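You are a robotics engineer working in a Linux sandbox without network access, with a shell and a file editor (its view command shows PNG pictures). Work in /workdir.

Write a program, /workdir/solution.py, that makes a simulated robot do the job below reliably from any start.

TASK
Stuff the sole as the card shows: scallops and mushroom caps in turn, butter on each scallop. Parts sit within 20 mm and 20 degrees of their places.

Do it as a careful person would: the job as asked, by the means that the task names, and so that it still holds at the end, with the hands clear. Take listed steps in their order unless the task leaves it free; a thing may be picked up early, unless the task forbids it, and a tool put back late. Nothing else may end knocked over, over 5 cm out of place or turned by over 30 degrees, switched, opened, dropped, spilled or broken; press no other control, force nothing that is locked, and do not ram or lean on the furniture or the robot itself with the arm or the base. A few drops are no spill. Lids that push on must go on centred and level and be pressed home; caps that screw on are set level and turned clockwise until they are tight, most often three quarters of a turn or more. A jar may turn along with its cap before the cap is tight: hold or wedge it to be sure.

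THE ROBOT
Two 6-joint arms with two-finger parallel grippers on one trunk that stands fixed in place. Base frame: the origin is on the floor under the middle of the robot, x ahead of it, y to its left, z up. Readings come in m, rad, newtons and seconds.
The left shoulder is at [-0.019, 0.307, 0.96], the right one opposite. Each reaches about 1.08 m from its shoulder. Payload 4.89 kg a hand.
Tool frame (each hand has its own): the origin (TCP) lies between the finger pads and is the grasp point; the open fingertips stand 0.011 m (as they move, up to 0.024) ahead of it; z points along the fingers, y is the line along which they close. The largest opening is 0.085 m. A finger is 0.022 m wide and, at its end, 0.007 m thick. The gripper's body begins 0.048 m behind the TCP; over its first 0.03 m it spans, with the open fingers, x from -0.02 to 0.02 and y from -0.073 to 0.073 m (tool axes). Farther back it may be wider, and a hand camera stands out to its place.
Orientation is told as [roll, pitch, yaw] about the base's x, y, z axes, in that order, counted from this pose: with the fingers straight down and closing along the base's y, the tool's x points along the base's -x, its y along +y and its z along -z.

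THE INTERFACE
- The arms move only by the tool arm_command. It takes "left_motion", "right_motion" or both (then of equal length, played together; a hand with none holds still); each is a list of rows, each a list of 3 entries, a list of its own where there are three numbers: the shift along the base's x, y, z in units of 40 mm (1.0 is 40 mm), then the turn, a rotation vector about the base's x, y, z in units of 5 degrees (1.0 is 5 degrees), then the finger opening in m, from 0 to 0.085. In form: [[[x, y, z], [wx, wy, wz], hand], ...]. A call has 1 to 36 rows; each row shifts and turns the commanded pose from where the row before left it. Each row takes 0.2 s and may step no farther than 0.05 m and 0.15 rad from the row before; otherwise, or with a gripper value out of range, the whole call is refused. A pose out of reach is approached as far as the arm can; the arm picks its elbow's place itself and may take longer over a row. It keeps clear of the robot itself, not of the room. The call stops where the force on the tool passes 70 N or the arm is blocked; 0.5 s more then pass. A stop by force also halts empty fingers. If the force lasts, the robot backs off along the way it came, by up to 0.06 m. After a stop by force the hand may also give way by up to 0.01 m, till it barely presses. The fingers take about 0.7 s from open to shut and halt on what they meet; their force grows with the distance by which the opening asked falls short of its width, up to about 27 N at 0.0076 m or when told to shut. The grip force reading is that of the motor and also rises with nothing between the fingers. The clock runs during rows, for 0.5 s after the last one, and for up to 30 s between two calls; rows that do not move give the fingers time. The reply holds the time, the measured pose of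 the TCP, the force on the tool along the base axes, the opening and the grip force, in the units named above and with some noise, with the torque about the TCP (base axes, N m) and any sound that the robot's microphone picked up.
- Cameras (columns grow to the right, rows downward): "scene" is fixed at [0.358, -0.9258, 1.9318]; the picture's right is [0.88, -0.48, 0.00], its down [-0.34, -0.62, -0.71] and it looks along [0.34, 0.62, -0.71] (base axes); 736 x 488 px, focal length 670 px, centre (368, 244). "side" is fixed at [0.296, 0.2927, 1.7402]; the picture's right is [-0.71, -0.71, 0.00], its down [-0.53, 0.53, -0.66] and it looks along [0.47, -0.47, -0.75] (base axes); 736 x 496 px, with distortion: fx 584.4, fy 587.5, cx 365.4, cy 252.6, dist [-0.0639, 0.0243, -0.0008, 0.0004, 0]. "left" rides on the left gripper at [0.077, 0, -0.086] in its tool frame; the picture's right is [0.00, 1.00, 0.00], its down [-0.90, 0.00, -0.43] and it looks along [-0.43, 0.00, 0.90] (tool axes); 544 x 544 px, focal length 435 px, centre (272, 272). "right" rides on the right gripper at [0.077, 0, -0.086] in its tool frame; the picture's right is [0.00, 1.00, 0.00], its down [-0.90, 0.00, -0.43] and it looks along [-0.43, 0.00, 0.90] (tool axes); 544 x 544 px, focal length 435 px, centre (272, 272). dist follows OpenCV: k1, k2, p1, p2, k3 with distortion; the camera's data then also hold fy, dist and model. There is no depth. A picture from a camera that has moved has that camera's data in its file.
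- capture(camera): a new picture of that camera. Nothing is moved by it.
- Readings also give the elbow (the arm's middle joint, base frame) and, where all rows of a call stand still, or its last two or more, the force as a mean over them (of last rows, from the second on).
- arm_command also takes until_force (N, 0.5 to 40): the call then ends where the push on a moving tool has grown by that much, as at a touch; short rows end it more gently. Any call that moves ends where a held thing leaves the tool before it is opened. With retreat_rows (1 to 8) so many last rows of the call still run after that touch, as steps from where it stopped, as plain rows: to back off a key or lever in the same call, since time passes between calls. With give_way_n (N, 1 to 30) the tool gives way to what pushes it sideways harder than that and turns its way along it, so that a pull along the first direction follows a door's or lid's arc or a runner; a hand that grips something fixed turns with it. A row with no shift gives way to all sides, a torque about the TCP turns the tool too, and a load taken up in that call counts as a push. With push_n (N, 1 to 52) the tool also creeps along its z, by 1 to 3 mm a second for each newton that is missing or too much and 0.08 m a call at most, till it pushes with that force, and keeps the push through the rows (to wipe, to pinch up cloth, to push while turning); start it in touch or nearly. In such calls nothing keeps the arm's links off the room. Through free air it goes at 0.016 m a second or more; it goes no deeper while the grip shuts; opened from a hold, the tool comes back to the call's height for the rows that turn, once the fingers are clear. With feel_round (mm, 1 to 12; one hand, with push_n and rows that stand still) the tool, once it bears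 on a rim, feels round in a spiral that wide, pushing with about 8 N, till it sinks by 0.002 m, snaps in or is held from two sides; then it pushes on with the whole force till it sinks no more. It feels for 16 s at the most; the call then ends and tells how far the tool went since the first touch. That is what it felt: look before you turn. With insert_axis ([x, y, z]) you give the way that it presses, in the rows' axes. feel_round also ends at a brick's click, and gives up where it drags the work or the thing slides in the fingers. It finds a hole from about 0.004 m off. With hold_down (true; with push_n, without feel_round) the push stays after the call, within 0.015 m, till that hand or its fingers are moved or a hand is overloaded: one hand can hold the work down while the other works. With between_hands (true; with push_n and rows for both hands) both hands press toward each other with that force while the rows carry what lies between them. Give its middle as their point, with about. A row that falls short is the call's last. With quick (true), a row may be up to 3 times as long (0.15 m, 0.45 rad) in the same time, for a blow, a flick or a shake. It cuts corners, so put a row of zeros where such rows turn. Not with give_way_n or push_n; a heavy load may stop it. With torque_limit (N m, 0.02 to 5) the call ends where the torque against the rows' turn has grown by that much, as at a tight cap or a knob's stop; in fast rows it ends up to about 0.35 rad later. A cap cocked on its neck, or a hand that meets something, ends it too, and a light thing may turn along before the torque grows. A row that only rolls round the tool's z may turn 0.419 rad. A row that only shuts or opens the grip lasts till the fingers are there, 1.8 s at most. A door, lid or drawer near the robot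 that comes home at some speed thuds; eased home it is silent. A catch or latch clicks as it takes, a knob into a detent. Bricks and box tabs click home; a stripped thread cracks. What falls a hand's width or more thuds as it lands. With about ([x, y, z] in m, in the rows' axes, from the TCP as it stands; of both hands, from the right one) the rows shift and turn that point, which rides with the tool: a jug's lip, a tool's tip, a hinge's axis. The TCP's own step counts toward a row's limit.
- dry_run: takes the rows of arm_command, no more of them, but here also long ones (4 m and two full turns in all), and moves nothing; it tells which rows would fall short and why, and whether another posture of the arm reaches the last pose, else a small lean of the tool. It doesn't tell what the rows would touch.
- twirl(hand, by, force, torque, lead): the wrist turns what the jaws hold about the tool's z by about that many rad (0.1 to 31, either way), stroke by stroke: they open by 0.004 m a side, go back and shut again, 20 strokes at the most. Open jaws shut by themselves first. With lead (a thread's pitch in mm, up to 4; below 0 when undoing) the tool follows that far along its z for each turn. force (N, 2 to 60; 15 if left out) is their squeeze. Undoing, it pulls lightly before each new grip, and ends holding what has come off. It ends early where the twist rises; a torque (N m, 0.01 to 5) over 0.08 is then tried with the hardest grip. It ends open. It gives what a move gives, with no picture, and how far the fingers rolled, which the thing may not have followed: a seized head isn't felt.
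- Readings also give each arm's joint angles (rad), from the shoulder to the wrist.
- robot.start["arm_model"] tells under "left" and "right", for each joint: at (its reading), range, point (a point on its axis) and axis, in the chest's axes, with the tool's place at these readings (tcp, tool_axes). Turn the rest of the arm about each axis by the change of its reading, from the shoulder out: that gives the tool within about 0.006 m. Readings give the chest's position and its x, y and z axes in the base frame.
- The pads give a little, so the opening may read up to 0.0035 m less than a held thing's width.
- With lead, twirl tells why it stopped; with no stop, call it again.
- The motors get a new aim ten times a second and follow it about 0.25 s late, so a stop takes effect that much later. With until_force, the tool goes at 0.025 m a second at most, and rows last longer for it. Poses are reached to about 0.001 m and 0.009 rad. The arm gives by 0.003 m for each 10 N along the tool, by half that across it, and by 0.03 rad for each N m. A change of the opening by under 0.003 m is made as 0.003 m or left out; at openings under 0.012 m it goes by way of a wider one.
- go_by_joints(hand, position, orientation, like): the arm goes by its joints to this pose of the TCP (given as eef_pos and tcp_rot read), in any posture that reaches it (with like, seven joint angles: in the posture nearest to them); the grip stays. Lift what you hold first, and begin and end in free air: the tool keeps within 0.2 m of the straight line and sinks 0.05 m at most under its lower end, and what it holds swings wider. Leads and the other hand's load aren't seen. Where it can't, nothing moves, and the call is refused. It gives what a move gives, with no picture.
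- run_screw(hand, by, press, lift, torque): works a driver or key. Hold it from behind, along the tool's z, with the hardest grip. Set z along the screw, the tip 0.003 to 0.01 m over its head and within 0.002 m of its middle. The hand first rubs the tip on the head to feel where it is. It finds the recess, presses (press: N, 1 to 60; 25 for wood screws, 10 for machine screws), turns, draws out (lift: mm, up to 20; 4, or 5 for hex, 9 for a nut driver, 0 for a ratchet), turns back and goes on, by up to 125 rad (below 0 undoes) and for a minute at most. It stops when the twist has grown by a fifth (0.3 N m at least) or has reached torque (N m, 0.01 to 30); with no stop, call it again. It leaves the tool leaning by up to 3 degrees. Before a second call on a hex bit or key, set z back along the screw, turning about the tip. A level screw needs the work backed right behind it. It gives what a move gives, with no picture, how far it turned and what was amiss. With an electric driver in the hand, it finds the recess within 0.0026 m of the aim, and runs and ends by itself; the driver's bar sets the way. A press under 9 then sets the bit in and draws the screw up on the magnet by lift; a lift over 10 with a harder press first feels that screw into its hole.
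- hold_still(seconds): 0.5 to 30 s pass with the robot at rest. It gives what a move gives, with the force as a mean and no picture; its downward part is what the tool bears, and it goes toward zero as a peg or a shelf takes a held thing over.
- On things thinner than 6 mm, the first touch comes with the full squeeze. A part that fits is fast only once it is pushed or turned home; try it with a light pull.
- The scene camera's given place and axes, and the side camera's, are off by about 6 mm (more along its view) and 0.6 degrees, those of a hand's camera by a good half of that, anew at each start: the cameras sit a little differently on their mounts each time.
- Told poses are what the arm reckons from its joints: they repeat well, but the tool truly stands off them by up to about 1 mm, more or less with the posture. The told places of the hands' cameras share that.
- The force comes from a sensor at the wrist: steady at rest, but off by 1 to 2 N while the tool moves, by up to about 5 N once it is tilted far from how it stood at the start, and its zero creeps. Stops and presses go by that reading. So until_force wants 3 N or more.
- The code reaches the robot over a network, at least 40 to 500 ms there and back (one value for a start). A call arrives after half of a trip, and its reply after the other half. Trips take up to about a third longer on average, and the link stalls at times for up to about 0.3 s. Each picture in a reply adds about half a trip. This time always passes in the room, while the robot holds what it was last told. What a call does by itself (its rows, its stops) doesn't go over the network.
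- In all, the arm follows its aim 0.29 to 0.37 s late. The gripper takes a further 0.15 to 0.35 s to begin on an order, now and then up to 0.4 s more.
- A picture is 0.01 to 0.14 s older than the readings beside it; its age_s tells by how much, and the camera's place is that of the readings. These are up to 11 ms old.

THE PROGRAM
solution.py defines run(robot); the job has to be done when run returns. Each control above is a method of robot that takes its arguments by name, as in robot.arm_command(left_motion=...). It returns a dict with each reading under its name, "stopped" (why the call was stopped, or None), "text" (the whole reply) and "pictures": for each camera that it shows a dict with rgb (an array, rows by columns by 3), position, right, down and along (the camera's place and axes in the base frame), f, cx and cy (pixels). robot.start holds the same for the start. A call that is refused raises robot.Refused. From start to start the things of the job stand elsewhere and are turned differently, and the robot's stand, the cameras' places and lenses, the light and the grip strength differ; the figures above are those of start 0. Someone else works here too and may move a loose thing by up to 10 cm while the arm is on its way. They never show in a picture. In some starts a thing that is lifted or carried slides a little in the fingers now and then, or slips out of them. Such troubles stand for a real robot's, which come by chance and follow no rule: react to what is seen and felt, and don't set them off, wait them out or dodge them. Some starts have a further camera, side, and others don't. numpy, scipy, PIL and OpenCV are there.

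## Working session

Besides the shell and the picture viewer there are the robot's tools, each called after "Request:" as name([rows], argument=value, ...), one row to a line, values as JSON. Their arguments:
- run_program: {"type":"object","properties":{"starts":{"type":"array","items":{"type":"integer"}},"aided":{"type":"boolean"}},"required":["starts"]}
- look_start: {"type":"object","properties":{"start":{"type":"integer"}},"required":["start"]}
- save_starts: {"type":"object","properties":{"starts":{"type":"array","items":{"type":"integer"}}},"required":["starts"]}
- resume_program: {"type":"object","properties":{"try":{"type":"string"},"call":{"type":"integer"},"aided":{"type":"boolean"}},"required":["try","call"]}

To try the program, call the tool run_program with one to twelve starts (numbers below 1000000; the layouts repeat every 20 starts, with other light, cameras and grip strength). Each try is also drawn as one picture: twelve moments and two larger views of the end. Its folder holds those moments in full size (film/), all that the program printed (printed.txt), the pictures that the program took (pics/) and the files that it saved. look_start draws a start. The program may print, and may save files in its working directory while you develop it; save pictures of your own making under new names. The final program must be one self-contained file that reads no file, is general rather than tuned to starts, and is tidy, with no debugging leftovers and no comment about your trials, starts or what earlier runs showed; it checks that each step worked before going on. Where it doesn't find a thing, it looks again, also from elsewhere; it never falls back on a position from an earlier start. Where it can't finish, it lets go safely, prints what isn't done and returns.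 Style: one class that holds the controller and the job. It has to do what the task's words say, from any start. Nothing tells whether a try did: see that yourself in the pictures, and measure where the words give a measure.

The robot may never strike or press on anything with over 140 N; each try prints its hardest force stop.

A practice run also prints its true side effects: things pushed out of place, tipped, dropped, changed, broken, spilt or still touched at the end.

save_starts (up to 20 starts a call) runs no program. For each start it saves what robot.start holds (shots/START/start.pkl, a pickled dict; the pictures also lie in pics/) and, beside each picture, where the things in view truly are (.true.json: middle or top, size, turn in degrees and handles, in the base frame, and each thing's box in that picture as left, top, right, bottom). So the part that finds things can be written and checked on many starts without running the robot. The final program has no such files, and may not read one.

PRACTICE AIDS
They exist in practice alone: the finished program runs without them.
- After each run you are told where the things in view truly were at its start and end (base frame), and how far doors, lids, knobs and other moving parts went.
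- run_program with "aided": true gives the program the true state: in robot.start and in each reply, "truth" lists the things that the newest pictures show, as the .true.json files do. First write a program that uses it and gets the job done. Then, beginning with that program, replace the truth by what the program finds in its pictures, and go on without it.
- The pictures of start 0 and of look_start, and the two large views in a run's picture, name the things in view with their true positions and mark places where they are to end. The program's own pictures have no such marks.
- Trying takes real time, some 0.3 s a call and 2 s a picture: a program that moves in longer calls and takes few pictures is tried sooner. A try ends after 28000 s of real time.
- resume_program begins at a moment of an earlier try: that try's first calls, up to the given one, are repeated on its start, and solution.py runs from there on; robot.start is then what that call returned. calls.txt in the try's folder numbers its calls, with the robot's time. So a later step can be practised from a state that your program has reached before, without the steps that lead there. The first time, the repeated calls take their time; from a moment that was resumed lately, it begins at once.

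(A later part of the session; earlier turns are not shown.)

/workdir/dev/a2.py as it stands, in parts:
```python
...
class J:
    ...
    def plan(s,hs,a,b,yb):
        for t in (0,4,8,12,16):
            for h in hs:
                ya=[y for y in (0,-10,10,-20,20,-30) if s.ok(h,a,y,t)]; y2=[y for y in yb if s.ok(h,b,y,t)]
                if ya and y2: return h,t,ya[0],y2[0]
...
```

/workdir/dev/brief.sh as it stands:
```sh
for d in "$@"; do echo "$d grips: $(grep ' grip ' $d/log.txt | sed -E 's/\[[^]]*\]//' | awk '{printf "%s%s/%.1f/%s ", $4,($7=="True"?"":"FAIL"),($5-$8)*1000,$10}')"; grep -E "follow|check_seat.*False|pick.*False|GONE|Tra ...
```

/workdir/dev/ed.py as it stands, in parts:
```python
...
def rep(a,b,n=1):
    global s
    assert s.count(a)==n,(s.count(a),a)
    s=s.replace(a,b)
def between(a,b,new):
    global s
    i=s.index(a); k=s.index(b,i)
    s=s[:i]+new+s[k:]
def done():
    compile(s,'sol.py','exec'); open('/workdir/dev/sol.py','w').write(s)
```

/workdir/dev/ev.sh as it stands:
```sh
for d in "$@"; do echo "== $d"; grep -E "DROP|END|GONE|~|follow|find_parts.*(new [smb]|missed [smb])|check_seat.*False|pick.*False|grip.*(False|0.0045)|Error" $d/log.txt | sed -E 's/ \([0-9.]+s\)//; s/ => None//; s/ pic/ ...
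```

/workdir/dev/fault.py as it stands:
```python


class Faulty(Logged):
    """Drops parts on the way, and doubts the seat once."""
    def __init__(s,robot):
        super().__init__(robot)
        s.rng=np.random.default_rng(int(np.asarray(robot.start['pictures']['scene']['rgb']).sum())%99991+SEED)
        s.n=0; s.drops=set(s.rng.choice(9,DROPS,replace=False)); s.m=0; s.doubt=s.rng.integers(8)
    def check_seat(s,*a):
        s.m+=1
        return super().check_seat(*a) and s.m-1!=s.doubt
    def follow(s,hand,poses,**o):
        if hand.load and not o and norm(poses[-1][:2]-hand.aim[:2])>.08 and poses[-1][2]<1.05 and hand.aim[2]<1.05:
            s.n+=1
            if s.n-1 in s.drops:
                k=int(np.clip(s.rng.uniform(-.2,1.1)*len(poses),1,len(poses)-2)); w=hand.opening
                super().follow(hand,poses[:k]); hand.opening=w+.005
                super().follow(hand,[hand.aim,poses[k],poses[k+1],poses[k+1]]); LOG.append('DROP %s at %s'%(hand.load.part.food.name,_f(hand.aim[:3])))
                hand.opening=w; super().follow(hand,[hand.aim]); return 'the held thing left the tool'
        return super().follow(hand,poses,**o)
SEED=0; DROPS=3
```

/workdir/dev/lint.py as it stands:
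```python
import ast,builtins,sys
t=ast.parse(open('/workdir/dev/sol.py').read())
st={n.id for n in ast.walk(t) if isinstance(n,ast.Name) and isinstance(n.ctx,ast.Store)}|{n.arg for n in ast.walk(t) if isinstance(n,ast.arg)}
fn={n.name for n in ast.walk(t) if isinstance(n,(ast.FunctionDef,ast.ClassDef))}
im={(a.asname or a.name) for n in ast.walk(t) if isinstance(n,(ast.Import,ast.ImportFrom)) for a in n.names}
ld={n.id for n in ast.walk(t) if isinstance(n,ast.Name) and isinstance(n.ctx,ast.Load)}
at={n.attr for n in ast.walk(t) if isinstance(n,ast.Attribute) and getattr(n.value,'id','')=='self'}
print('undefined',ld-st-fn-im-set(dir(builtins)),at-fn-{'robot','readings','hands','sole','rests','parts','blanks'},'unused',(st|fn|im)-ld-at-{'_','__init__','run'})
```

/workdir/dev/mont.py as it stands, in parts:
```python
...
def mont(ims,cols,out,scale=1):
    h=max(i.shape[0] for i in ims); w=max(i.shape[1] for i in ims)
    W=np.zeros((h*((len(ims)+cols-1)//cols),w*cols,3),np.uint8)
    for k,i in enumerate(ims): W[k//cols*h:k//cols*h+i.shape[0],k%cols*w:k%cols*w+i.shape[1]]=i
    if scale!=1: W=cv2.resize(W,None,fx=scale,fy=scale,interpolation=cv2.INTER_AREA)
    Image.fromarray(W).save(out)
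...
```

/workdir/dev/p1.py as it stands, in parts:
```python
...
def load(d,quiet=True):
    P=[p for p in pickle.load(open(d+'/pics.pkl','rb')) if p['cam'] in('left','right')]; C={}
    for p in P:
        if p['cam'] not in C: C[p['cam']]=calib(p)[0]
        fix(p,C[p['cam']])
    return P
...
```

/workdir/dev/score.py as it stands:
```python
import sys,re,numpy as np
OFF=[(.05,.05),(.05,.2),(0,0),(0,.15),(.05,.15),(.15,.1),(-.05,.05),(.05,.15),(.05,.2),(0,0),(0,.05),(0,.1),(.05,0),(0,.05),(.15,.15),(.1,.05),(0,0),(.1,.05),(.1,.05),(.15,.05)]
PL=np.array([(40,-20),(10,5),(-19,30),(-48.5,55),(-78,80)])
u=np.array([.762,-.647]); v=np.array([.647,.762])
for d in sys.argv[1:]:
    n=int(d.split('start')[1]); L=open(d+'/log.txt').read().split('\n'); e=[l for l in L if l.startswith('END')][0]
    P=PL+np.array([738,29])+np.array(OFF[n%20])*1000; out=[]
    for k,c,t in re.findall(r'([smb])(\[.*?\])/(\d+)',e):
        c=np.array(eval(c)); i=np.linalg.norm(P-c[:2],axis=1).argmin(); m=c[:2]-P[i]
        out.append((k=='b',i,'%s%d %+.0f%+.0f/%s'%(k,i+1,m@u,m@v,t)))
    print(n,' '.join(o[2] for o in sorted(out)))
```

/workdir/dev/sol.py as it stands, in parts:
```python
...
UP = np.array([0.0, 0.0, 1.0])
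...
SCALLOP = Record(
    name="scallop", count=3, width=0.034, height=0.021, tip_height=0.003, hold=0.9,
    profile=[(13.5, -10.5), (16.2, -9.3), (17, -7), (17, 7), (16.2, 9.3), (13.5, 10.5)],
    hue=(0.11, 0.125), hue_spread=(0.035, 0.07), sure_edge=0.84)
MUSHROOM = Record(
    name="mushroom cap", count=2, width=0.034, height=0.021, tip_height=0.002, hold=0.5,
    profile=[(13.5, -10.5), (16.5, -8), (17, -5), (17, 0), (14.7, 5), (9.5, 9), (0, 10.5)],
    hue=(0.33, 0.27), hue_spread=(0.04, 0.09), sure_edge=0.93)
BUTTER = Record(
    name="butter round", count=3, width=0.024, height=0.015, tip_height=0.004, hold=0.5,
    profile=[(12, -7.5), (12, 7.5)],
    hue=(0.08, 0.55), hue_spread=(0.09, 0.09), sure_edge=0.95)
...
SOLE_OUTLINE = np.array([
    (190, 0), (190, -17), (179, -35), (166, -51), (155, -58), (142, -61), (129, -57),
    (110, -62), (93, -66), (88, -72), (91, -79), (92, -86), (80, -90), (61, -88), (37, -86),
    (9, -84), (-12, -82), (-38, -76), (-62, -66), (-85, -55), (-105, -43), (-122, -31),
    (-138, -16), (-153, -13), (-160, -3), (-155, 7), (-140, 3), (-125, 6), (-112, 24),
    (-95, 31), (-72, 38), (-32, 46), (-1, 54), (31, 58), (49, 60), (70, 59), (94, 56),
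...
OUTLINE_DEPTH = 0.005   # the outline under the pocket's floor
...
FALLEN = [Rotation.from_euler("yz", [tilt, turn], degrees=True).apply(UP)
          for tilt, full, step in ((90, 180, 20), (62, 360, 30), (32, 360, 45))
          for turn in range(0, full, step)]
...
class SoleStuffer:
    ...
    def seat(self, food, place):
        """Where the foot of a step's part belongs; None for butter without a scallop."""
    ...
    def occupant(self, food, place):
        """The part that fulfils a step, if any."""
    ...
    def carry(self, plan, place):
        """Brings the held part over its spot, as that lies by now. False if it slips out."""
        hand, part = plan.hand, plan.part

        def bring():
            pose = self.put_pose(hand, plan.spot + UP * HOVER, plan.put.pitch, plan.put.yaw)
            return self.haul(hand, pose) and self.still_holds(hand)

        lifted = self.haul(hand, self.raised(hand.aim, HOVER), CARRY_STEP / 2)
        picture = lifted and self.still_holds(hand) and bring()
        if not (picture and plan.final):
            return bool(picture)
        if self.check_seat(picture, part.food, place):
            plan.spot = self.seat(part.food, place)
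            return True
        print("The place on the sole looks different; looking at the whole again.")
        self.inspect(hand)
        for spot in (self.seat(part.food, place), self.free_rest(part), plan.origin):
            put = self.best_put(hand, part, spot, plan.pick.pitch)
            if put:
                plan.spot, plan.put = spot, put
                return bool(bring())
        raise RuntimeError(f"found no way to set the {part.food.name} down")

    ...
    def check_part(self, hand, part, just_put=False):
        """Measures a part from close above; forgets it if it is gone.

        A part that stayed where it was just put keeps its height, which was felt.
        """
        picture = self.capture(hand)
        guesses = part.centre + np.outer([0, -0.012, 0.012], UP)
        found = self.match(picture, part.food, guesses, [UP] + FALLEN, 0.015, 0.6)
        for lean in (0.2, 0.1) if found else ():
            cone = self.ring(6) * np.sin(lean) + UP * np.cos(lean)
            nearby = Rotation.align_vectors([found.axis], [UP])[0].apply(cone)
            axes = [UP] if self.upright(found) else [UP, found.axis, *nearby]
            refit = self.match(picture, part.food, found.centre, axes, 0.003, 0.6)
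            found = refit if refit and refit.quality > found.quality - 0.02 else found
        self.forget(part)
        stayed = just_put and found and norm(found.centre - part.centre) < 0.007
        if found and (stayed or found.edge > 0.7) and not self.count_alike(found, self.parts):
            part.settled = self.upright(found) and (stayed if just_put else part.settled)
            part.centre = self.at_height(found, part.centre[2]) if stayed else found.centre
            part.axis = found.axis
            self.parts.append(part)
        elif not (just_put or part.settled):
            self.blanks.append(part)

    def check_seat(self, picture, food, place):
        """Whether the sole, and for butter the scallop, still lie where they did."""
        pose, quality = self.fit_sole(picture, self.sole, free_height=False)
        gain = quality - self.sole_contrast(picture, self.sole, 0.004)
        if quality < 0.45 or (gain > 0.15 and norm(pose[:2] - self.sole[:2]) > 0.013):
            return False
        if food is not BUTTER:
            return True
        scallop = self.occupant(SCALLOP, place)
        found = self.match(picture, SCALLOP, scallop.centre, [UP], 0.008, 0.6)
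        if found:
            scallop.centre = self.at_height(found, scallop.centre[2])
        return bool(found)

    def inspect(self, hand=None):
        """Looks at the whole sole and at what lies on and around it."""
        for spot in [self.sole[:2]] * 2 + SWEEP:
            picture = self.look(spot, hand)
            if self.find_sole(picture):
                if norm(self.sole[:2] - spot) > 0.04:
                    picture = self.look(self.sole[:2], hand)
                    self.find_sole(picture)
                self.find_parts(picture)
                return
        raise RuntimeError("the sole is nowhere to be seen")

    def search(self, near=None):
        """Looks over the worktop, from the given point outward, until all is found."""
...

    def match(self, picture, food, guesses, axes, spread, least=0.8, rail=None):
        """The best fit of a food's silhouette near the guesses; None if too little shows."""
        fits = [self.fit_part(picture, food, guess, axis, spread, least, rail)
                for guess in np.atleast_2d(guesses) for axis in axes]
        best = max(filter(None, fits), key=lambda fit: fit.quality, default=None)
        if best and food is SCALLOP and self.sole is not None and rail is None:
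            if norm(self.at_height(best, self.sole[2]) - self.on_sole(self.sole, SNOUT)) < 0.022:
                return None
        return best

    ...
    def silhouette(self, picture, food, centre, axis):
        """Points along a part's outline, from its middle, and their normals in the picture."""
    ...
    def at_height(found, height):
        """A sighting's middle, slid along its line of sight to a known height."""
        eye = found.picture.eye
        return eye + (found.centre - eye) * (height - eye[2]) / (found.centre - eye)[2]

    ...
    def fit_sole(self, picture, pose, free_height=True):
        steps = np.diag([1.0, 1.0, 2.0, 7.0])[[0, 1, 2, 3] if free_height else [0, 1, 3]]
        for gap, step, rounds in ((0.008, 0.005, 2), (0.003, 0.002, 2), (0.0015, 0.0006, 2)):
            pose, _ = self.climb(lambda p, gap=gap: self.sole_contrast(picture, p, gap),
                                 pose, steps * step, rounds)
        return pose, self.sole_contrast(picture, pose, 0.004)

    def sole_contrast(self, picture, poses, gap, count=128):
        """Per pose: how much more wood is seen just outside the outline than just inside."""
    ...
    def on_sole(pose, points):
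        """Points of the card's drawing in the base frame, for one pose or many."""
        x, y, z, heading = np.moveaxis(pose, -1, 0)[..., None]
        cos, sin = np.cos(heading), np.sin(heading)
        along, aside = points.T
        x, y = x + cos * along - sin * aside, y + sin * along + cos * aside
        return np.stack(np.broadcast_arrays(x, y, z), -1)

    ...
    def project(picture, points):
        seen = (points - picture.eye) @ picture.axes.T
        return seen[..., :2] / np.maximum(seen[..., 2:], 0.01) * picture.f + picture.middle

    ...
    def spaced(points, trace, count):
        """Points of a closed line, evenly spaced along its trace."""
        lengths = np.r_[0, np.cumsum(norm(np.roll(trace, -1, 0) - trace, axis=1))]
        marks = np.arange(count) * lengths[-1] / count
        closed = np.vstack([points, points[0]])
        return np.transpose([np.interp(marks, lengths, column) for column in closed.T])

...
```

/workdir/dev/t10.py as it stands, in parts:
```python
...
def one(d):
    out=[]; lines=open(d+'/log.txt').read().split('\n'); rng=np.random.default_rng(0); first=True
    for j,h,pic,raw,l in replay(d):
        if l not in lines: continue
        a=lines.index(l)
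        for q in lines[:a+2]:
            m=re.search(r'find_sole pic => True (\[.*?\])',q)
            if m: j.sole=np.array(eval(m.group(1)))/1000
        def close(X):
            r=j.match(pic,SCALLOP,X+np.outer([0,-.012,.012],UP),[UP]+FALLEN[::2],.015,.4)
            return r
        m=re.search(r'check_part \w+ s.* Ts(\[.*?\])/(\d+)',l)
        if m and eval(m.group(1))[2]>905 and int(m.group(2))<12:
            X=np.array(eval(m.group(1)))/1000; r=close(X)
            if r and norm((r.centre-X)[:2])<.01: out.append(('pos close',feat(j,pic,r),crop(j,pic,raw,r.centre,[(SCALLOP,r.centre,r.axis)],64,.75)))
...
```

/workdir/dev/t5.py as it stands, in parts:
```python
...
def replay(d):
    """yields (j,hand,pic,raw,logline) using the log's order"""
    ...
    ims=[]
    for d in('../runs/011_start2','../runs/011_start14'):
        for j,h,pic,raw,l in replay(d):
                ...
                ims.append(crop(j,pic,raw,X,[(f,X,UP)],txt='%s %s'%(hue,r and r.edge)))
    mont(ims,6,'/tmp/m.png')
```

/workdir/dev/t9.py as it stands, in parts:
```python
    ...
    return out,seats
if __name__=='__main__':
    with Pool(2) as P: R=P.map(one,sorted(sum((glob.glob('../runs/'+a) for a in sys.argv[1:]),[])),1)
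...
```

Request:
run_program(starts=[453,475,497,518,539,554,566,589,602,623], aided=true)

```text
start 453: the program ran to its end; ended at 308 s after 145 calls; force stops 0; side effects: herb butter is still touched; picture: runs/018_start453/film.png
truly, at the start (base frame, m): scallop middle [0.608, -0.319, 0.884], turned -90.0 degrees; mushroom cap middle [0.608, -0.381, 0.884], turned -90.0 degrees; scallop middle [0.656, -0.319, 0.884], turned -90.0 degrees; mushroom cap middle [0.656, -0.381, 0.884], turned -90.0 degrees; scallop middle [0.704, -0.319, 0.884], turned -90.0 degrees; butter round middle [0.704, -0.381, 0.881], turned -90.0 degrees; butter round middle [0.752, -0.319, 0.881], turned -90.0 degrees; butter round middle [0.752, -0.381, 0.881], turned -90.0 degrees; stuffing tray middle [0.68, -0.35, 0.874], turned -90.0 degrees; oven dish middle [0.77, -0.55, 0.895], turned 0.0 degrees; white kitchen towel middle [0.767, -0.129, 0.874], its own corners [[0.62, -0.191, 0.876], [0.62, -0.066, 0.873], [0.63, -0.065, 0.88], [0.627, -0.186, 0.877]], 18% lying open
truly, at the end (base frame, m): scallop middle [0.657, 0.158, 0.922], turned -130.0 degrees; mushroom cap middle [0.689, 0.131, 0.923], turned -130.0 degrees; scallop middle [0.719, 0.107, 0.924], turned -130.0 degrees; mushroom cap middle [0.747, 0.081, 0.924], turned -130.0 degrees; scallop middle [0.777, 0.056, 0.924], turned -130.0 degrees; butter round middle [0.704, -0.381, 0.881], turned -90.0 degrees; butter round middle [0.776, 0.053, 0.994], turned -130.0 degrees; butter round middle [0.752, -0.381, 0.881], turned -90.0 degrees; boned sole middle [0.738, 0.078, 0.91]; wooden chopping board middle [0.764, 0.21, 0.886], turned -87.0 degrees; white kitchen towel middle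 [0.767, -0.129, 0.874], its own corners [[0.62, -0.191, 0.876], [0.62, -0.066, 0.873], [0.63, -0.065, 0.88], [0.627, -0.186, 0.877]], 18% lying open; fish backbone middle [0.859, -0.185, 0.878]; cloth drawer middle [0.741, 0.05, 0.73], slid to 0.0 (shut 0.0, open 0.38); steel bone pan middle [1.136, 0.08, 0.92], turned -90.0 degrees; pastry brush middle [1.055, 0.35, 0.876], turned -87.0 degrees; stuffing tray middle [0.68, -0.35, 0.874], turned -90.0 degrees
truly, parts that move: cloth drawer slides from 0 (shut) to 380 (open) mm: 0 at the start, 0 to 0 on the way, 0 at the end; wrapping drawer slides from 0 (shut) to 380 (open) mm: 0 at the start, 0 to 0 on the way, 0 at the end
run
    self.stuff()
    ~~~~~~~~~~^^
  File "solution.py", line 132, in stuff
    tries[due[0]] += 1 if self.advance(*RECIPE[due[0]]) else TRIES_PER_STEP // 2
                          ~~~~~~~~~~~~^^^^^^^^^^^^^^^^^
  File "solution.py", line 154, in advance
    self.set_down(plan.hand, plan.spot)
    ~~~~~~~~~~~~~^^^^^^^^^^^^^^^^^^^^^^
  File "solution.py", line 371, in set_down
    if not self.haul(hand, self.put_pose(hand, spot + UP * 0.025, *hand.aim[4:])):
                                               ~~~~~^~~~~~~~~~~~
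TypeError: unsupported operand type(s) for +: 'NoneType' and 'float'

start 475: the program ran to its end; ended at 421 s after 194 calls; force stops 0; side effects: none; picture: runs/018_start475/film.png
truly, at the start (base frame, m): scallop middle [0.708, -0.319, 0.884], turned -90.0 degrees; mushroom cap middle [0.708, -0.381, 0.884], turned -90.0 degrees; scallop middle [0.756, -0.319, 0.884], turned -90.0 degrees; mushroom cap middle [0.756, -0.381, 0.884], turned -90.0 degrees; scallop middle [0.804, -0.319, 0.884], turned -90.0 degrees; butter round middle [0.804, -0.381, 0.881], turned -90.0 degrees; butter round middle [0.852, -0.319, 0.881], turned -90.0 degrees; butter round middle [0.852, -0.381, 0.881], turned -90.0 degrees; boned sole middle [0.838, 0.079, 0.91]
truly, at the end (base frame, m): scallop middle [0.757, 0.156, 0.922], turned -99.0 degrees; mushroom cap middle [0.787, 0.133, 0.923], turned -99.0 degrees; scallop middle [0.817, 0.106, 0.924], turned -99.0 degrees; mushroom cap middle [0.846, 0.082, 0.924], turned -90.0 degrees; scallop middle [0.876, 0.058, 0.924], turned -79.0 degrees; butter round middle [0.817, 0.103, 0.942], turned -70.0 degrees; butter round middle [0.878, 0.057, 0.942], turned -60.0 degrees; butter round middle [0.761, 0.157, 0.94], turned -59.0 degrees; stuffing tray middle [0.78, -0.35, 0.874], turned -90.0 degrees
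truly, parts that move: cloth drawer slides from 0 (shut) to 380 (open) mm: 0 at the start, 0 to 0 on the way, 0 at the end; wrapping drawer slides from 0 (shut) to 380 (open) mm: 0 at the start, 0 to 0 on the way, 0 at the end
The sole is stuffed as the card shows.

start 497: the program ran to its end; ended at 552 s after 231 calls; force stops 0; side effects: none; picture: runs/018_start497/film.png
truly, at the start (base frame, m): scallop middle [0.708, -0.319, 0.884], turned -90.0 degrees; mushroom cap middle [0.708, -0.381, 0.884], turned -90.0 degrees; scallop middle [0.756, -0.319, 0.884], turned -90.0 degrees; mushroom cap middle [0.756, -0.381, 0.884], turned -90.0 degrees; scallop middle [0.804, -0.319, 0.884], turned -90.0 degrees; butter round middle [0.804, -0.381, 0.881], turned -90.0 degrees; butter round middle [0.852, -0.319, 0.881], turned -90.0 degrees; butter round middle [0.852, -0.381, 0.881], turned -90.0 degrees; stuffing tray middle [0.78, -0.35, 0.874], turned -90.0 degrees; oven dish middle [0.87, -0.55, 0.895], turned 0.0 degrees
truly, at the end (base frame, m): scallop middle [0.758, 0.156, 0.922], turned -100.0 degrees; mushroom cap middle [0.785, 0.132, 0.923], turned -99.0 degrees; scallop middle [0.82, 0.104, 0.924], turned -101.0 degrees; mushroom cap middle [0.848, 0.078, 0.924], turned -89.0 degrees; scallop middle [0.88, 0.056, 0.924], turned -79.0 degrees; butter round middle [0.821, 0.102, 0.942], turned -60.0 degrees; butter round middle [0.881, 0.055, 0.942], turned -171.0 degrees; butter round middle [0.765, 0.159, 0.94], turned -61.0 degrees; stuffing tray middle [0.78, -0.35, 0.874], turned -90.0 degrees
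truly, parts that move: wrapping drawer slides from 0 (shut) to 380 (open) mm: 0 at the start, 0 to 0 on the way, 0 at the end; cloth drawer slides from 0 (shut) to 380 (open) mm: 0 at the start, 0 to 0 on the way, 0 at the end
The place on the sole looks different; looking at the whole again.
The sole is stuffed as the card shows.

start 518: the program ran to its end; ended at 494 s after 219 calls; force stops 0; side effects: none; picture: runs/018_start518/film.png
truly, at the start (base frame, m): scallop middle [0.711, -0.318, 0.884], turned -88.0 degrees; mushroom cap middle [0.713, -0.38, 0.884], turned -88.0 degrees; scallop middle [0.759, -0.316, 0.884], turned -88.0 degrees; mushroom cap middle [0.761, -0.378, 0.884], turned -88.0 degrees; scallop middle [0.807, -0.315, 0.884], turned -88.0 degrees; butter round middle [0.809, -0.377, 0.881], turned -88.0 degrees; butter round middle [0.855, -0.314, 0.881], turned -88.0 degrees; butter round middle [0.857, -0.375, 0.881], turned -88.0 degrees; stuffing tray middle [0.784, -0.347, 0.874], turned -88.0 degrees; boned sole middle [0.838, 0.078, 0.91]
truly, at the end (base frame, m): scallop middle [0.758, 0.156, 0.922], turned -98.0 degrees; mushroom cap middle [0.789, 0.13, 0.923], turned -98.0 degrees; scallop middle [0.82, 0.106, 0.924], turned -98.0 degrees; mushroom cap middle [0.851, 0.081, 0.924], turned -88.0 degrees; scallop middle [0.881, 0.056, 0.924], turned -77.0 degrees; butter round middle [0.761, 0.158, 0.94], turned -59.0 degrees; butter round middle [0.883, 0.055, 0.942], turned -168.0 degrees; butter round middle [0.823, 0.105, 0.942], turned -58.0 degrees; stuffing tray middle [0.784, -0.347, 0.874], turned -88.0 degrees
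truly, parts that move: wrapping drawer slides from 0 (shut) to 380 (open) mm: 0 at the start, 0 to 0 on the way, 0 at the end; cloth drawer slides from 0 (shut) to 380 (open) mm: 0 at the start, 0 to 0 on the way, 0 at the end
The place on the sole looks different; looking at the whole again.
The sole is stuffed as the card shows.

start 539: the program ran to its end; ended at 821 s after 386 calls; force stops 0; side effects: none; picture: runs/018_start539/film.png
truly, at the start (base frame, m): scallop middle [0.761, -0.314, 0.884], turned -87.0 degrees; mushroom cap middle [0.764, -0.376, 0.884], turned -87.0 degrees; scallop middle [0.809, -0.312, 0.884], turned -87.0 degrees; mushroom cap middle [0.812, -0.374, 0.884], turned -87.0 degrees; scallop middle [0.857, -0.309, 0.884], turned -87.0 degrees; butter round middle [0.86, -0.371, 0.881], turned -87.0 degrees; butter round middle [0.904, -0.307, 0.881], turned -87.0 degrees; butter round middle [0.908, -0.369, 0.881], turned -87.0 degrees; stuffing tray middle [0.834, -0.341, 0.874], turned -87.0 degrees
truly, at the end (base frame, m): scallop middle [0.809, 0.159, 0.922], turned -166.0 degrees; mushroom cap middle [0.839, 0.132, 0.923], turned -168.0 degrees; scallop middle [0.868, 0.107, 0.924], turned -165.0 degrees; mushroom cap middle [0.897, 0.081, 0.924], turned -169.0 degrees; scallop middle [0.921, 0.058, 0.924], turned -166.0 degrees; butter round middle [0.807, 0.162, 0.939], turned -57.0 degrees; butter round middle [0.926, 0.056, 0.942], turned -166.0 degrees; butter round middle [0.871, 0.106, 0.942], turned -167.0 degrees; stuffing tray middle [0.834, -0.341, 0.874], turned -87.0 degrees
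truly, parts that move: cloth drawer slides from 0 (shut) to 380 (open) mm: 0 at the start, 0 to 0 on the way, 0 at the end; wrapping drawer slides from 0 (shut) to 380 (open) mm: 0 at the start, 0 to 0 on the way, 0 at the end
The sole is stuffed as the card shows.

start 554: the program ran to its end; ended at 830 s after 363 calls; force stops 0; side effects: none; picture: runs/018_start554/film.png
truly, at the start (base frame, m): scallop middle [0.758, -0.219, 0.884], turned -90.0 degrees; mushroom cap middle [0.758, -0.281, 0.884], turned -90.0 degrees; scallop middle [0.806, -0.219, 0.884], turned -90.0 degrees; mushroom cap middle [0.806, -0.281, 0.884], turned -90.0 degrees; scallop middle [0.854, -0.219, 0.884], turned -90.0 degrees; butter round middle [0.854, -0.281, 0.881], turned -90.0 degrees; butter round middle [0.902, -0.219, 0.881], turned -90.0 degrees; butter round middle [0.902, -0.281, 0.881], turned -90.0 degrees; boned sole middle [0.888, 0.178, 0.91]
truly, at the end (base frame, m): scallop middle [0.93, 0.158, 0.924], turned -119.0 degrees; mushroom cap middle [0.839, 0.232, 0.923], turned -151.0 degrees; scallop middle [0.809, 0.258, 0.922], turned -150.0 degrees; mushroom cap middle [0.9, 0.184, 0.924], turned -147.0 degrees; scallop middle [0.87, 0.208, 0.924], turned -149.0 degrees; butter round middle [0.869, 0.207, 0.942], turned -150.0 degrees; butter round middle [0.931, 0.157, 0.942], turned -150.0 degrees; butter round middle [0.806, 0.259, 0.939], turned -150.0 degrees
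truly, parts that move: cloth drawer slides from 0 (shut) to 380 (open) mm: 0 at the start, 0 to 0 on the way, 0 at the end; wrapping drawer slides from 0 (shut) to 380 (open) mm: 0 at the start, 0 to 0 on the way, 0 at the end
The sole is stuffed as the card shows.

start 566: the program ran to its end; ended at 418 s after 194 calls; force stops 0; side effects: none; picture: runs/018_start566/film.png
truly, at the start (base frame, m): scallop middle [0.569, -0.314, 0.884], turned -93.0 degrees; mushroom cap middle [0.566, -0.375, 0.884], turned -93.0 degrees; scallop middle [0.617, -0.316, 0.884], turned -93.0 degrees; mushroom cap middle [0.614, -0.378, 0.884], turned -93.0 degrees; scallop middle [0.665, -0.319, 0.884], turned -93.0 degrees; butter round middle [0.661, -0.381, 0.881], turned -93.0 degrees; butter round middle [0.713, -0.322, 0.881], turned -93.0 degrees; butter round middle [0.709, -0.384, 0.881], turned -93.0 degrees; boned sole middle [0.688, 0.078, 0.91]; stuffing tray middle [0.639, -0.349, 0.874], turned -93.0 degrees; wooden chopping board middle [0.714, 0.209, 0.886], turned -87.0 degrees; white kitchen towel middle [0.717, -0.13, 0.874], its own corners [[0.57, -0.192, 0.876], [0.57, -0.067, 0.873], [0.58, -0.065, 0.88], [0.577, -0.186, 0.877]], 18% lying open; oven dish middle [0.72, -0.55, 0.895], turned 0.0 degrees
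truly, at the end (base frame, m): scallop middle [0.608, 0.158, 0.922], turned -133.0 degrees; mushroom cap middle [0.637, 0.133, 0.923], turned -134.0 degrees; scallop middle [0.67, 0.108, 0.924], turned -133.0 degrees; mushroom cap middle [0.698, 0.081, 0.924], turned -133.0 degrees; scallop middle [0.728, 0.056, 0.924], turned -133.0 degrees; butter round middle [0.668, 0.106, 0.942], turned -135.0 degrees; butter round middle [0.728, 0.056, 0.942], turned -135.0 degrees; butter round middle [0.606, 0.159, 0.939], turned -134.0 degrees; stuffing tray middle [0.639, -0.349, 0.874], turned -93.0 degrees; oven dish middle [0.72, -0.55, 0.895], turned 0.0 degrees; wooden chopping board middle [0.714, 0.209, 0.886], turned -87.0 degrees; steel fish tray middle [0.745, 0.65, 0.881], turned 0.0 degrees
truly, parts that move: cloth drawer slides from 0 (shut) to 380 (open) mm: 0 at the start, 0 to 0 on the way, 0 at the end; wrapping drawer slides from 0 (shut) to 380 (open) mm: 0 at the start, 0 to 0 on the way, 0 at the end
The sole is stuffed as the card shows.

start 589: the program ran to its end; ended at 406 s after 195 calls; force stops 0; side effects: none; picture: runs/018_start589/film.png
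truly, at the start (base frame, m): scallop middle [0.608, -0.362, 0.884], turned -90.0 degrees; mushroom cap middle [0.609, -0.424, 0.884], turned -90.0 degrees; scallop middle [0.656, -0.361, 0.884], turned -90.0 degrees; mushroom cap middle [0.657, -0.423, 0.884], turned -90.0 degrees; scallop middle [0.704, -0.361, 0.884], turned -90.0 degrees; butter round middle [0.705, -0.423, 0.881], turned -90.0 degrees; butter round middle [0.752, -0.361, 0.881], turned -90.0 degrees; butter round middle [0.753, -0.423, 0.881], turned -90.0 degrees; stuffing tray middle [0.68, -0.392, 0.874], turned -90.0 degrees; oven dish middle [0.77, -0.6, 0.895], turned 0.0 degrees
truly, at the end (base frame, m): scallop middle [0.655, 0.11, 0.922], turned -130.0 degrees; mushroom cap middle [0.684, 0.085, 0.923], turned -129.0 degrees; scallop middle [0.715, 0.058, 0.924], turned -128.0 degrees; mushroom cap middle [0.744, 0.031, 0.924], turned -128.0 degrees; scallop middle [0.774, 0.009, 0.924], turned -129.0 degrees; butter round middle [0.714, 0.059, 0.942], turned -129.0 degrees; butter round middle [0.773, 0.009, 0.942], turned -129.0 degrees; butter round middle [0.656, 0.11, 0.94], turned -130.0 degrees; stuffing tray middle [0.68, -0.392, 0.874], turned -90.0 degrees; oven dish middle [0.77, -0.6, 0.895], turned 0.0 degrees; steel fish tray middle [0.795, 0.6, 0.881], turned 0.0 degrees
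truly, parts that move: wrapping drawer slides from 0 (shut) to 380 (open) mm: 0 at the start, 0 to 0 on the way, 0 at the end
The sole is stuffed as the card shows.

start 602: the program ran to its end; ended at 402 s after 199 calls; force stops 0; side effects: none; picture: runs/018_start602/film.png
truly, at the start (base frame, m): scallop middle [0.609, -0.37, 0.884], turned -89.0 degrees; mushroom cap middle [0.61, -0.432, 0.884], turned -89.0 degrees; scallop middle [0.657, -0.369, 0.884], turned -89.0 degrees; mushroom cap middle [0.658, -0.431, 0.884], turned -89.0 degrees; scallop middle [0.705, -0.369, 0.884], turned -89.0 degrees; butter round middle [0.706, -0.431, 0.881], turned -89.0 degrees; butter round middle [0.753, -0.368, 0.881], turned -89.0 degrees; butter round middle [0.754, -0.43, 0.881], turned -89.0 degrees; boned sole middle [0.738, 0.029, 0.91]; wooden chopping board middle [0.764, 0.16, 0.886], turned -87.0 degrees; stuffing tray middle [0.682, -0.4, 0.874], turned -89.0 degrees; white kitchen towel middle [0.767, -0.179, 0.874], its own corners [[0.62, -0.241, 0.876], [0.62, -0.116, 0.873], [0.63, -0.115, 0.88], [0.627, -0.236, 0.877]], 18% lying open
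truly, at the end (base frame, m): scallop middle [0.658, 0.11, 0.922], turned -129.0 degrees; mushroom cap middle [0.688, 0.083, 0.923], turned -130.0 degrees; scallop middle [0.715, 0.056, 0.924], turned -128.0 degrees; mushroom cap middle [0.745, 0.031, 0.924], turned -128.0 degrees; scallop middle [0.775, 0.004, 0.924], turned -129.0 degrees; butter round middle [0.715, 0.057, 0.942], turned -129.0 degrees; butter round middle [0.774, 0.006, 0.942], turned -129.0 degrees; butter round middle [0.659, 0.109, 0.94], turned -128.0 degrees; stuffing tray middle [0.682, -0.4, 0.874], turned -89.0 degrees; oven dish middle [0.77, -0.6, 0.895], turned 0.0 degrees; steel fish tray middle [0.795, 0.6, 0.881], turned 0.0 degrees
truly, parts that move: cloth drawer slides from 0 (shut) to 380 (open) mm: 0 at the start, 0 to 0 on the way, 0 at the end; wrapping drawer slides from 0 (shut) to 380 (open) mm: 0 at the start, 0 to 0 on the way, 0 at the end
The sole is stuffed as the card shows.

start 623: the program ran to its end; ended at 533 s after 287 calls; force stops 0; side effects: none; picture: runs/018_start623/film.png
truly, at the start (base frame, m): scallop middle [0.608, -0.219, 0.884], turned -90.0 degrees; mushroom cap middle [0.608, -0.281, 0.884], turned -90.0 degrees; scallop middle [0.656, -0.219, 0.884], turned -90.0 degrees; mushroom cap middle [0.656, -0.281, 0.884], turned -90.0 degrees; scallop middle [0.704, -0.219, 0.884], turned -90.0 degrees; butter round middle [0.704, -0.281, 0.881], turned -90.0 degrees; butter round middle [0.752, -0.219, 0.881], turned -90.0 degrees; butter round middle [0.752, -0.281, 0.881], turned -90.0 degrees; boned sole middle [0.738, 0.178, 0.91]; oven dish middle [0.77, -0.45, 0.895], turned 0.0 degrees; stuffing tray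 middle [0.68, -0.25, 0.874], turned -90.0 degrees; white kitchen towel middle [0.767, -0.03, 0.874], its own corners [[0.62, -0.092, 0.876], [0.62, 0.033, 0.873], [0.63, 0.035, 0.88], [0.627, -0.086, 0.877]], 18% lying open; wooden chopping board middle [0.764, 0.309, 0.886], turned -87.0 degrees; fish backbone middle [0.859, -0.085, 0.878]; cloth drawer middle [0.741, 0.15, 0.73], slid to 0.0 (shut 0.0, open 0.38)
truly, at the end (base frame, m): scallop middle [0.718, 0.208, 0.924], turned -128.0 degrees; mushroom cap middle [0.747, 0.181, 0.924], turned -129.0 degrees; scallop middle [0.778, 0.155, 0.924], turned -129.0 degrees; mushroom cap middle [0.686, 0.227, 0.923], turned -113.0 degrees; scallop middle [0.659, 0.255, 0.922], turned -129.0 degrees; butter round middle [0.718, 0.205, 0.942], turned -110.0 degrees; butter round middle [0.779, 0.151, 0.942], turned -102.0 degrees; butter round middle [0.661, 0.253, 0.94], turned -70.0 degrees; stuffing tray middle [0.68, -0.25, 0.874], turned -90.0 degrees; oven dish middle [0.77, -0.45, 0.895], turned 0.0 degrees; wooden chopping board middle [0.764, 0.309, 0.886], turned -87.0 degrees; boned sole middle [0.737, 0.177, 0.91]
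truly, parts that move: cloth drawer slides from 0 (shut) to 380 (open) mm: 0 at the start, 0 to 0 on the way, 0 at the end; wrapping drawer slides from 0 (shut) to 380 (open) mm: 0 at the start, 0 to 0 on the way, 0 at the end
The sole is stuffed as the card shows.
```

```bash
cd /workdir; python dev/score.py runs/018_*; bash dev/ev.sh runs/018_* | grep -v ^END; grep -E "check_part.*92[0-9]\]/|find_sole.*True|check_seat" runs/018_start453/log.txt | cut -c1-150; for s in 497 518; do grep -A6 "check_seat.*False" runs/018_start$s/log.txt | cut -c1-120; done; bash dev/brief.sh runs/018_* | grep grips | tr ' ' '\n' | grep / | grep -v runs | awk -F/ '$2>1.2||$3>2.5' | tr '\n' ' '
```

```text
453 s1 +1-3/2 m2 +1-3/1 s3 +1-2/1 m4 +2-3/3 s5 -2-3/3 b1 +2-6/1 b1 +228-383/0 b1 +265-352/0
475 s1 -1-2/1 m2 -0-3/1 s3 +0-4/1 m4 -1-2/3 s5 -0-4/3 b1 +1-2/1 b3 +2-6/1 b5 +2-1/3
497 s1 +3-1/1 m2 +4-5/1 s3 +4-3/1 m4 -2-4/3 s5 +0-4/3 b1 +5-1/1 b3 +6-4/1 b5 +4+3/3
518 s1 +4-0/0 m2 +4-0/0 s3 +3-2/1 m4 +2-3/3 s5 +0-4/4 b1 +6+0/0 b3 +6-0/1 b5 +1-0/4
539 s1 -5-5/2 m2 +1-3/1 s3 +1-2/1 m4 +1-2/3 s5 -1-1/4 b1 +0-4/2 b3 +3-1/1 b5 -4+0/4
554 s1 +2+1/0 m2 +2+1/1 s3 +1-0/1 m4 +1-2/3 s5 -0-1/4 b1 +4+0/0 b3 +1-2/1 b5 -3-3/4
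566 s1 +2-2/1 m2 +2-2/1 s3 +1-0/1 m4 -1-2/3 s5 -1-2/4 b1 +2-2/1 b3 +1-3/1 b5 -3-3/4
589 s1 -3-3/2 m2 -1-5/1 s3 -2-3/1 m4 -5-3/3 s5 -4-2/1 b1 -4-3/2 b3 -4-3/1 b5 -4-2/1
602 s1 +1-6/2 m2 -0-4/1 s3 -1-5/2 m4 -0-2/3 s5 -2-1/3 b1 -1-5/2 b3 -2-4/2 b5 -1-1/3
623 s1 +3-3/1 m2 +1-3/1 s3 -0-1/0 m4 +2-8/3 s5 +2-4/3 b1 +6-5/1 b3 +2-4/0 b5 +5-4/3
== runs/018_start453
         ~~~~~~~~~~~~~~~~~~~~~~~~~~~~~~~~~~~~~~~~~~~~~~~~~~~~~~~~^^
    ~~~~~~~~~~^^
                          ~~~~~~~~~~~~^^^^^^^^^^^^^^^^^
    ~~~~~~~~~~~~~^^^^^^^^^^^^^^^^^^^^^^
                                               ~~~~~^~~~~~~~~~~~
TypeError: unsupported operand type(s) for +: 'NoneType' and 'float'
== runs/018_start475
== runs/018_start497
62 check_seat scall 1 => False 
== runs/018_start518
52 check_seat scall 1 => False 
== runs/018_start539
== runs/018_start554
== runs/018_start566
== runs/018_start589
== runs/018_start602
== runs/018_start623
14 find_sole pic => True [718.2, 109.8, 913.2, -708.6] (0.4s)
16 find_sole pic => True [718.1, 109.8, 913.6, -710] (0.4s)
50 check_seat pic scall 1 => True  (0.0s)
64 check_part right s[775.4, 57, 921.8] => None s[776.9, 56.8, 921.8]/0 Ts[777, 56, 924]/2 (1.0s)
104 check_seat pic mushr 2 => True  (0.0s)
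117 check_part right m[745, 82, 921.4] => None m[746.7, 81.5, 921.4]/0 Tm[747, 81, 924]/1 (1.0s)
156 check_seat pic scall 3 => True  (0.0s)
168 check_part right s[716.7, 108.6, 922.8] => None s[718.2, 107.9, 922.8]/0 Ts[719, 107, 924]/1 (0.9s)
206 check_seat pic mushr 4 => True  (0.0s)
219 check_part right m[687, 132.1, 922.5] => None m[687.7, 132.5, 922.5]/0 Tm[689, 132, 923]/3 (1.0s)
259 check_seat pic scall 5 => True  (0.0s)
273 check_part right s[656.3, 158.1, 921] => None s[656.7, 158.6, 921]/0 Ts[657, 158, 922]/3 (0.8s)
308 check_seat pic butte 1 => True  (0.0s)
62 check_seat pic scall 1 => False  (0.0s)
67 look [818.7, 111.2] right => pic  (0.0s)
67 find_sole pic => True [819.1, 107.9, 917.8, -690.4] (0.5s)
67 find_parts pic => n0 8 new  missed  (0.0s)
73 still_holds right => pic [-1.1, 0, 17.5] 1.4 (0.0s)
77 feel_down right 0.0120 0.0025 => False [871, 55.4, 957.9] (0.0s)
83 feel_down right 0.0250 => True [871, 55.4, 941.3] (0.0s)
52 check_seat pic scall 1 => False  (0.0s)
57 look [819.6, 108.8] right => pic  (0.0s)
57 find_sole pic => True [819.4, 108, 915.8, -686.2] (0.4s)
57 find_parts pic => n0 8 new  missed  (0.0s)
62 still_holds right => pic [-2.3, 0, 18] 0.8 (0.0s)
66 feel_down right 0.0120 0.0025 => False [870.1, 55.5, 956] (0.0s)
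71 feel_down right 0.0250 => True [870.1, 55.5, 937.7] (0.0s)
s/1.3/1.5 
```

```bash
cd /workdir/dev; cat > t8.py <<'EOF'
from t5 import *
ims=[]
for d,t0 in (('018_start453',308),('018_start497',62),('018_start518',52)):
    lines=open('../runs/'+d+'/log.txt').read().split('\n')
    for j,h,pic,raw,l in replay('../runs/'+d):
        if int(l.split()[0])==t0:
            for q in lines[:lines.index(l)]:
                m=re.search(r'find_sole pic => True (\[.*?\])',q)
                if m: j.sole=np.array(eval(m.group(1)))/1000
            im=raw.copy(); pose,q=j.fit_sole(pic,j.sole,False); print(d,(pose-j.sole)*1000,q,j.sole_contrast(pic,j.sole,.004),j.sole_contrast(pic,j.sole,.012))
            for p,c in((j.sole,(255,0,0)),(pose,(0,255,255))):
                for u in j.project(pic,j.on_sole(p,j.spaced(SOLE_OUTLINE,SOLE_OUTLINE,200))-UP*OUTLINE_DEPTH): cv2.circle(im,tuple(int(a) for a in u),1,c,-1)
            if t0==308:
                X=np.array([776.9,56.8,921.8])/1000
                for sp in(.008,.003,0):
                    r=j.match(pic,SCALLOP,X,[UP],sp,.5); print((j.at_height(r,X[2])-X)*1000,(r.centre-X)*1000,r.edge,r.quality)
                    if sp==.008:
                        for u in j.project(pic,r.centre+j.silhouette(pic,SCALLOP,r.centre,UP)[0]): cv2.circle(im,tuple(int(a) for a in u),1,(0,255,0),-1)
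            ims.append(im); break
mont(ims,3,'/tmp/m.png')
EOF
python t8.py
```

```text
018_start453 [  1.    0.9   0.  -28.7] 0.6753179716027301 0.6606953938802084 0.8625914679633246
[ 6.08 -3.86  0.  ] [ 4.11 -2.32  5.06] 0.7336051 1.404363548708138
[0.05 0.25 0.  ] [-0.82  0.95  2.46] 0.76845306 1.41223872745978
[0.05 0.25 0.  ] [-0.82  0.95  2.46] 0.76845306 1.41223872745978
018_start497 [-0.4  4.7  0.  36.4] 0.35477327263873554 0.1553470733317923 0.5245338532982803
018_start518 [-1.2  7.1  0.  46.9] 0.4237300327845982 0.36586238062658977 0.5840905189514161
```

View /tmp/m.png

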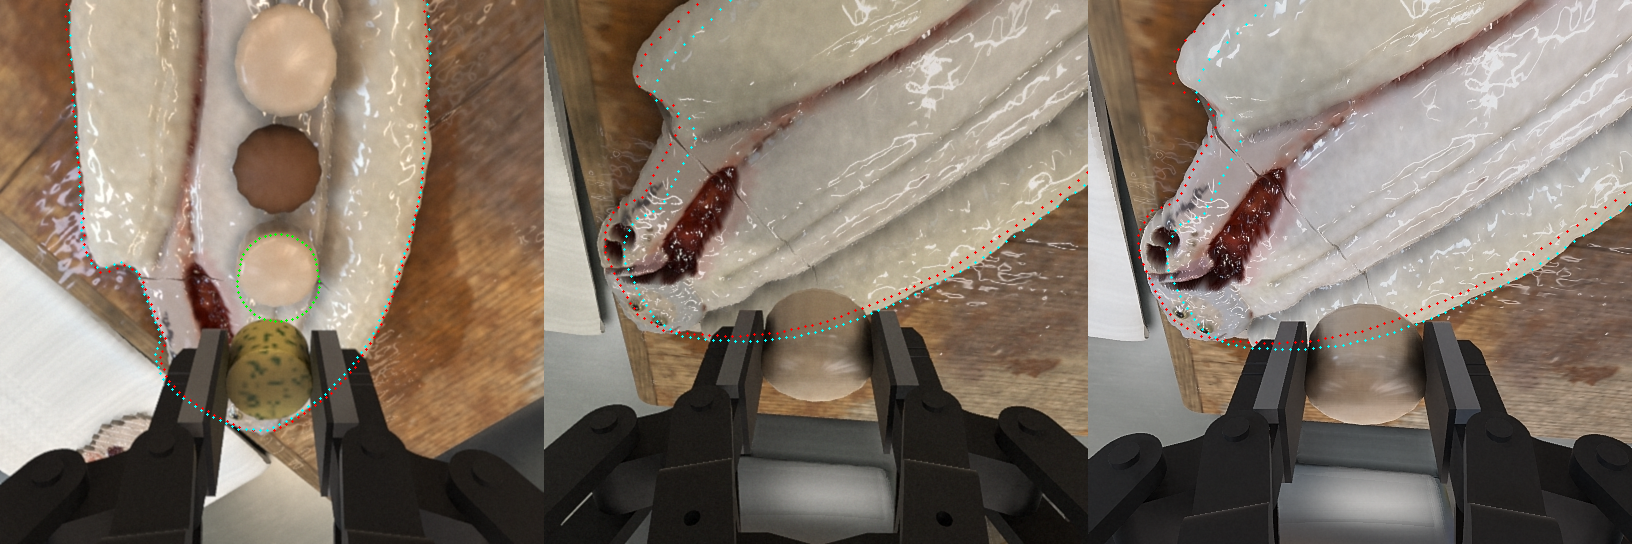

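```bash
cd /workdir/dev; python t9.py '016_*' '017_*' '018_*' >/dev/null; python - <<'EOF'
import pickle,numpy as np
O,S=pickle.load(open('/tmp/C.pkl','rb')); q,c4,c12,sh=np.moveaxis(S,-1,0); print(len(S),np.sort(c12[:,0])[:8].round(2))
for name,m in dict(old=(q<.45)|((q-c4>.15)&(sh>.013)),new=(c12<.3)|((q-c4>.15)&(sh>.013))).items(): print(name,m.mean(0).round(3))
EOF
cat > /tmp/e.py <<'EOF'
import sys,re; sys.path.insert(0,'/workdir/dev')
from ed import *
between('''    def check_seat(''','''    def inspect(''','''    def check_seat(self, picture, food, place):
        """A step's seat as a close picture shows it; None if the sole or scallop has moved."""
        pose, quality = self.fit_sole(picture, self.sole, free_height=False)
        fine, coarse = (self.sole_contrast(picture, self.sole, gap) for gap in (0.004, 0.012))
        if coarse < 0.3 or (quality > fine + 0.15 and norm(pose[:2] - self.sole[:2]) > 0.013):
            return None
        if food is not BUTTER:
            return self.seat(food, place)
        scallop = self.occupant(SCALLOP, place)
        found = scallop and self.track(picture, scallop, [UP], 0.008)
        return found and self.at_height(found, scallop.centre[2]) + UP * SCALLOP.height / 2

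''')
rep('''        if self.check_seat(picture, part.food, place):
            plan.spot = self.seat(part.food, place)
            return True
''','''        plan.spot = self.check_seat(picture, part.food, place)
        if plan.spot is not None:
            return True
''')
rep('''        guesses = part.centre + np.outer([0, -0.012, 0.012], UP)
        found = self.match(picture, part.food, guesses, [UP] + FALLEN, 0.015, 0.6)
''','''        found = self.track(picture, part, [UP] + FALLEN, 0.015)
''')
rep('''    def match(self, picture''','''    def track(self, picture, part, axes, spread):
        """Finds a part again. It counts as unmoved unless another fit is clearly better."""
        guesses = part.centre + np.outer([0, -0.012, 0.012], UP)
        kept = self.match(picture, part.food, part.centre, [part.axis], 0, 0.6)
        moved = self.match(picture, part.food, guesses, axes, spread, 0.6)
        return kept if kept and not (moved and moved.quality > kept.quality + 0.12) else moved

    def match(self, picture''')
rep('''            refit = self.match(picture, part.food, found.centre, axes, 0.003, 0.6)
''','''            refit = self.match(picture, part.food, found.centre, axes, 0.0015, 0.6)
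''')
done()
EOF
python /tmp/e.py; python lint.py
python - <<'EOF'
s=open('/workdir/dev/fault.py').read()
s=s.replace("return super().check_seat(*a) and s.m-1!=s.doubt","return super().check_seat(*a) if s.m-1!=s.doubt else None")
open('/workdir/dev/fault.py','w').write(s)
EOF
sed -i 's/check_seat.\*False/check_seat.*None/; s/; s\/ => None\/\///' ev.sh brief.sh
cat > t11.py <<'EOF'
# replays check_part (just put) and butter check_seat with the present code
from t5 import *
from multiprocessing import Pool
K={'s':SCALLOP,'m':MUSHROOM,'b':BUTTER}
def one(d):
    out=[]; lines=open(d+'/log.txt').read().split('\n'); T={}
    for j,h,pic,raw,l in replay(d):
        if l not in lines: continue
        a=lines.index(l)
        for q in lines[:a]:
            m=re.search(r'find_sole pic => True (\[.*?\])',q)
            if m: j.sole=np.array(eval(m.group(1)))/1000
        m=re.search(r'check_part \w+ ([smb])\??(\[.*?\]).* T\1(\[.*?\])/(\d+)',l)
        if m:
            X,tr=(np.array(eval(m.group(i)))/1000 for i in(2,3)); jp='feel_down' in lines[a-1]
            if norm((X-tr)[:2])>.015: continue
            p=Record(food=K[m.group(1)],centre=X,axis=UP,settled=True,bad_yaws=[]); keep=j.parts; j.parts=[p]
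            j.check_part(h,p,jp); ok=bool(j.parts); j.parts=keep
            if jp and p.food is SCALLOP: p.true=tr; j.parts.insert(0,p)
            out.append((('put ' if jp else 'pick ')+m.group(1),norm((p.centre-tr)[:2])*1000 if ok else 99,p.axis[2],p.settled,d[8:],l.split()[0]))
        m=re.search(r'check_seat pic butte (\d)',lines[a+1])
        if m:
            s=j.occupant(SCALLOP,int(m.group(1))); r=j.check_seat(pic,BUTTER,int(m.group(1)))
            out.append(('seat',99 if r is None else norm((r-s.true)[:2])*1000,1,True,d[8:],l.split()[0]))
    return out
if __name__=='__main__':
    with Pool(2) as P: O=sum(P.map(one,sorted(sum((glob.glob('../runs/'+a) for a in sys.argv[1:]),[])),1),[])
    for tag in sorted({o[0] for o in O}):
        G=[o for o in O if o[0]==tag]; print(tag,len(G),np.percentile([o[1] for o in G],[50,90,100]),[(o[4],o[5],round(o[1]),round(o[2],2),bool(o[3])) for o in G if o[1]>3.5 or o[2]<1 or not o[3]])
EOF
time python t11.py '017_*' '018_*'
```

```text
167 [0.52 0.52 0.58 0.6  0.6  0.64 0.64 0.66]
old [0.012 0.856 0.982 1.    1.   ]
new [0.    0.874 0.97  0.94  0.988]
undefined {'trouble'} set() unused set()
pick b 63 [0.76 1.38 1.91] []
pick m 41 [0.69 1.62 2.21] []
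pick s 59 [0.64 1.85 3.  ] []
put b 62 [1.49 2.62 3.3 ] []
put m 40 [0.79 2.19 2.87] []
put s 59 [0.83 1.58 2.73] []
seat 52 [0.84 1.65 2.52] []
real	2m25.650s
user	4m40.077s
sys	0m1.367s
```

```bash
cd /workdir; grep -rhoE ".{0,80}(left the tool|leaves the tool|row's line).{0,120}" runs/*/printed.txt runs/*/log.txt runs/*/calls.txt 2>/dev/null | sed -E 's/[-0-9.]+/N/g' | sort | uniq -c | sort -rn | head -8; grep -rlE "left the tool" runs/*/printed.txt runs/*/log.txt runs/*/calls.txt | head; head -c 600 runs/018_start475/calls.txt
```

```text
      2 N N STOP stopped in row N (right hand): the held thing left the tool; the commanded pose is now the measured one [N N  N]
      1 on the tool changed by as much as was asked; the commanded pose now lies on the row's line, as far along as the tool got
      1 grip N t N stopped in row N (right hand): the held thing left the tool; the commanded pose is now the measured one [N, N, N] [N, N, N] F [N, N, N] o N g 
      1 grip N t N stopped in row N (right hand): the held thing left the tool; the commanded pose is now the measured one [N, N, N] [N, N, N] F [N, N, N] o N
      1 N N STOP stopped in row N (right hand): the held thing left the tool; the commanded pose is now the measured one [N     N  N]
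      1 N N STOP stopped in row N (right hand): the held thing left the tool; the commanded pose is now the measured one [N      N N]
      1 N N STOP stopped in row N (right hand): the held thing left the tool; the commanded pose is now the measured one [ N N N]
      1 N N STOP stopped in row N (left hand): the held thing left the tool; the commanded pose is now the measured one [N N  N]
runs/004_start16/printed.txt
runs/007_start1/log.txt
runs/007_start14/log.txt
runs/007_start15/log.txt
runs/007_start6/log.txt
1 3.4 s arm_command
2 6.1 s arm_command
3 6.3 s capture
4 10.9 s arm_command
5 14.1 s arm_command
6 14.2 s capture
7 16.0 s arm_command
8 16.2 s capture
9 20.2 s arm_command
10 23.4 s arm_command
11 23.5 s capture
12 25.7 s arm_command
13 28.9 s arm_command
14 36.8 s arm_command
15 37.0 s capture
16 38.2 s arm_command
17 39.6 s arm_command
18 40.8 s arm_command
19 41.9 s hold_still
20 43.5 s arm_command
21 45.1 s arm_command
22 46.2 s hold_still
23 48.6 s arm_command
24 48.7 s capture
25 54.8 s arm_command
26 54.9 s capture
27 56.4 s arm_command
28 58.2 s arm_command
29 63.0 s arm_command
30 6
```

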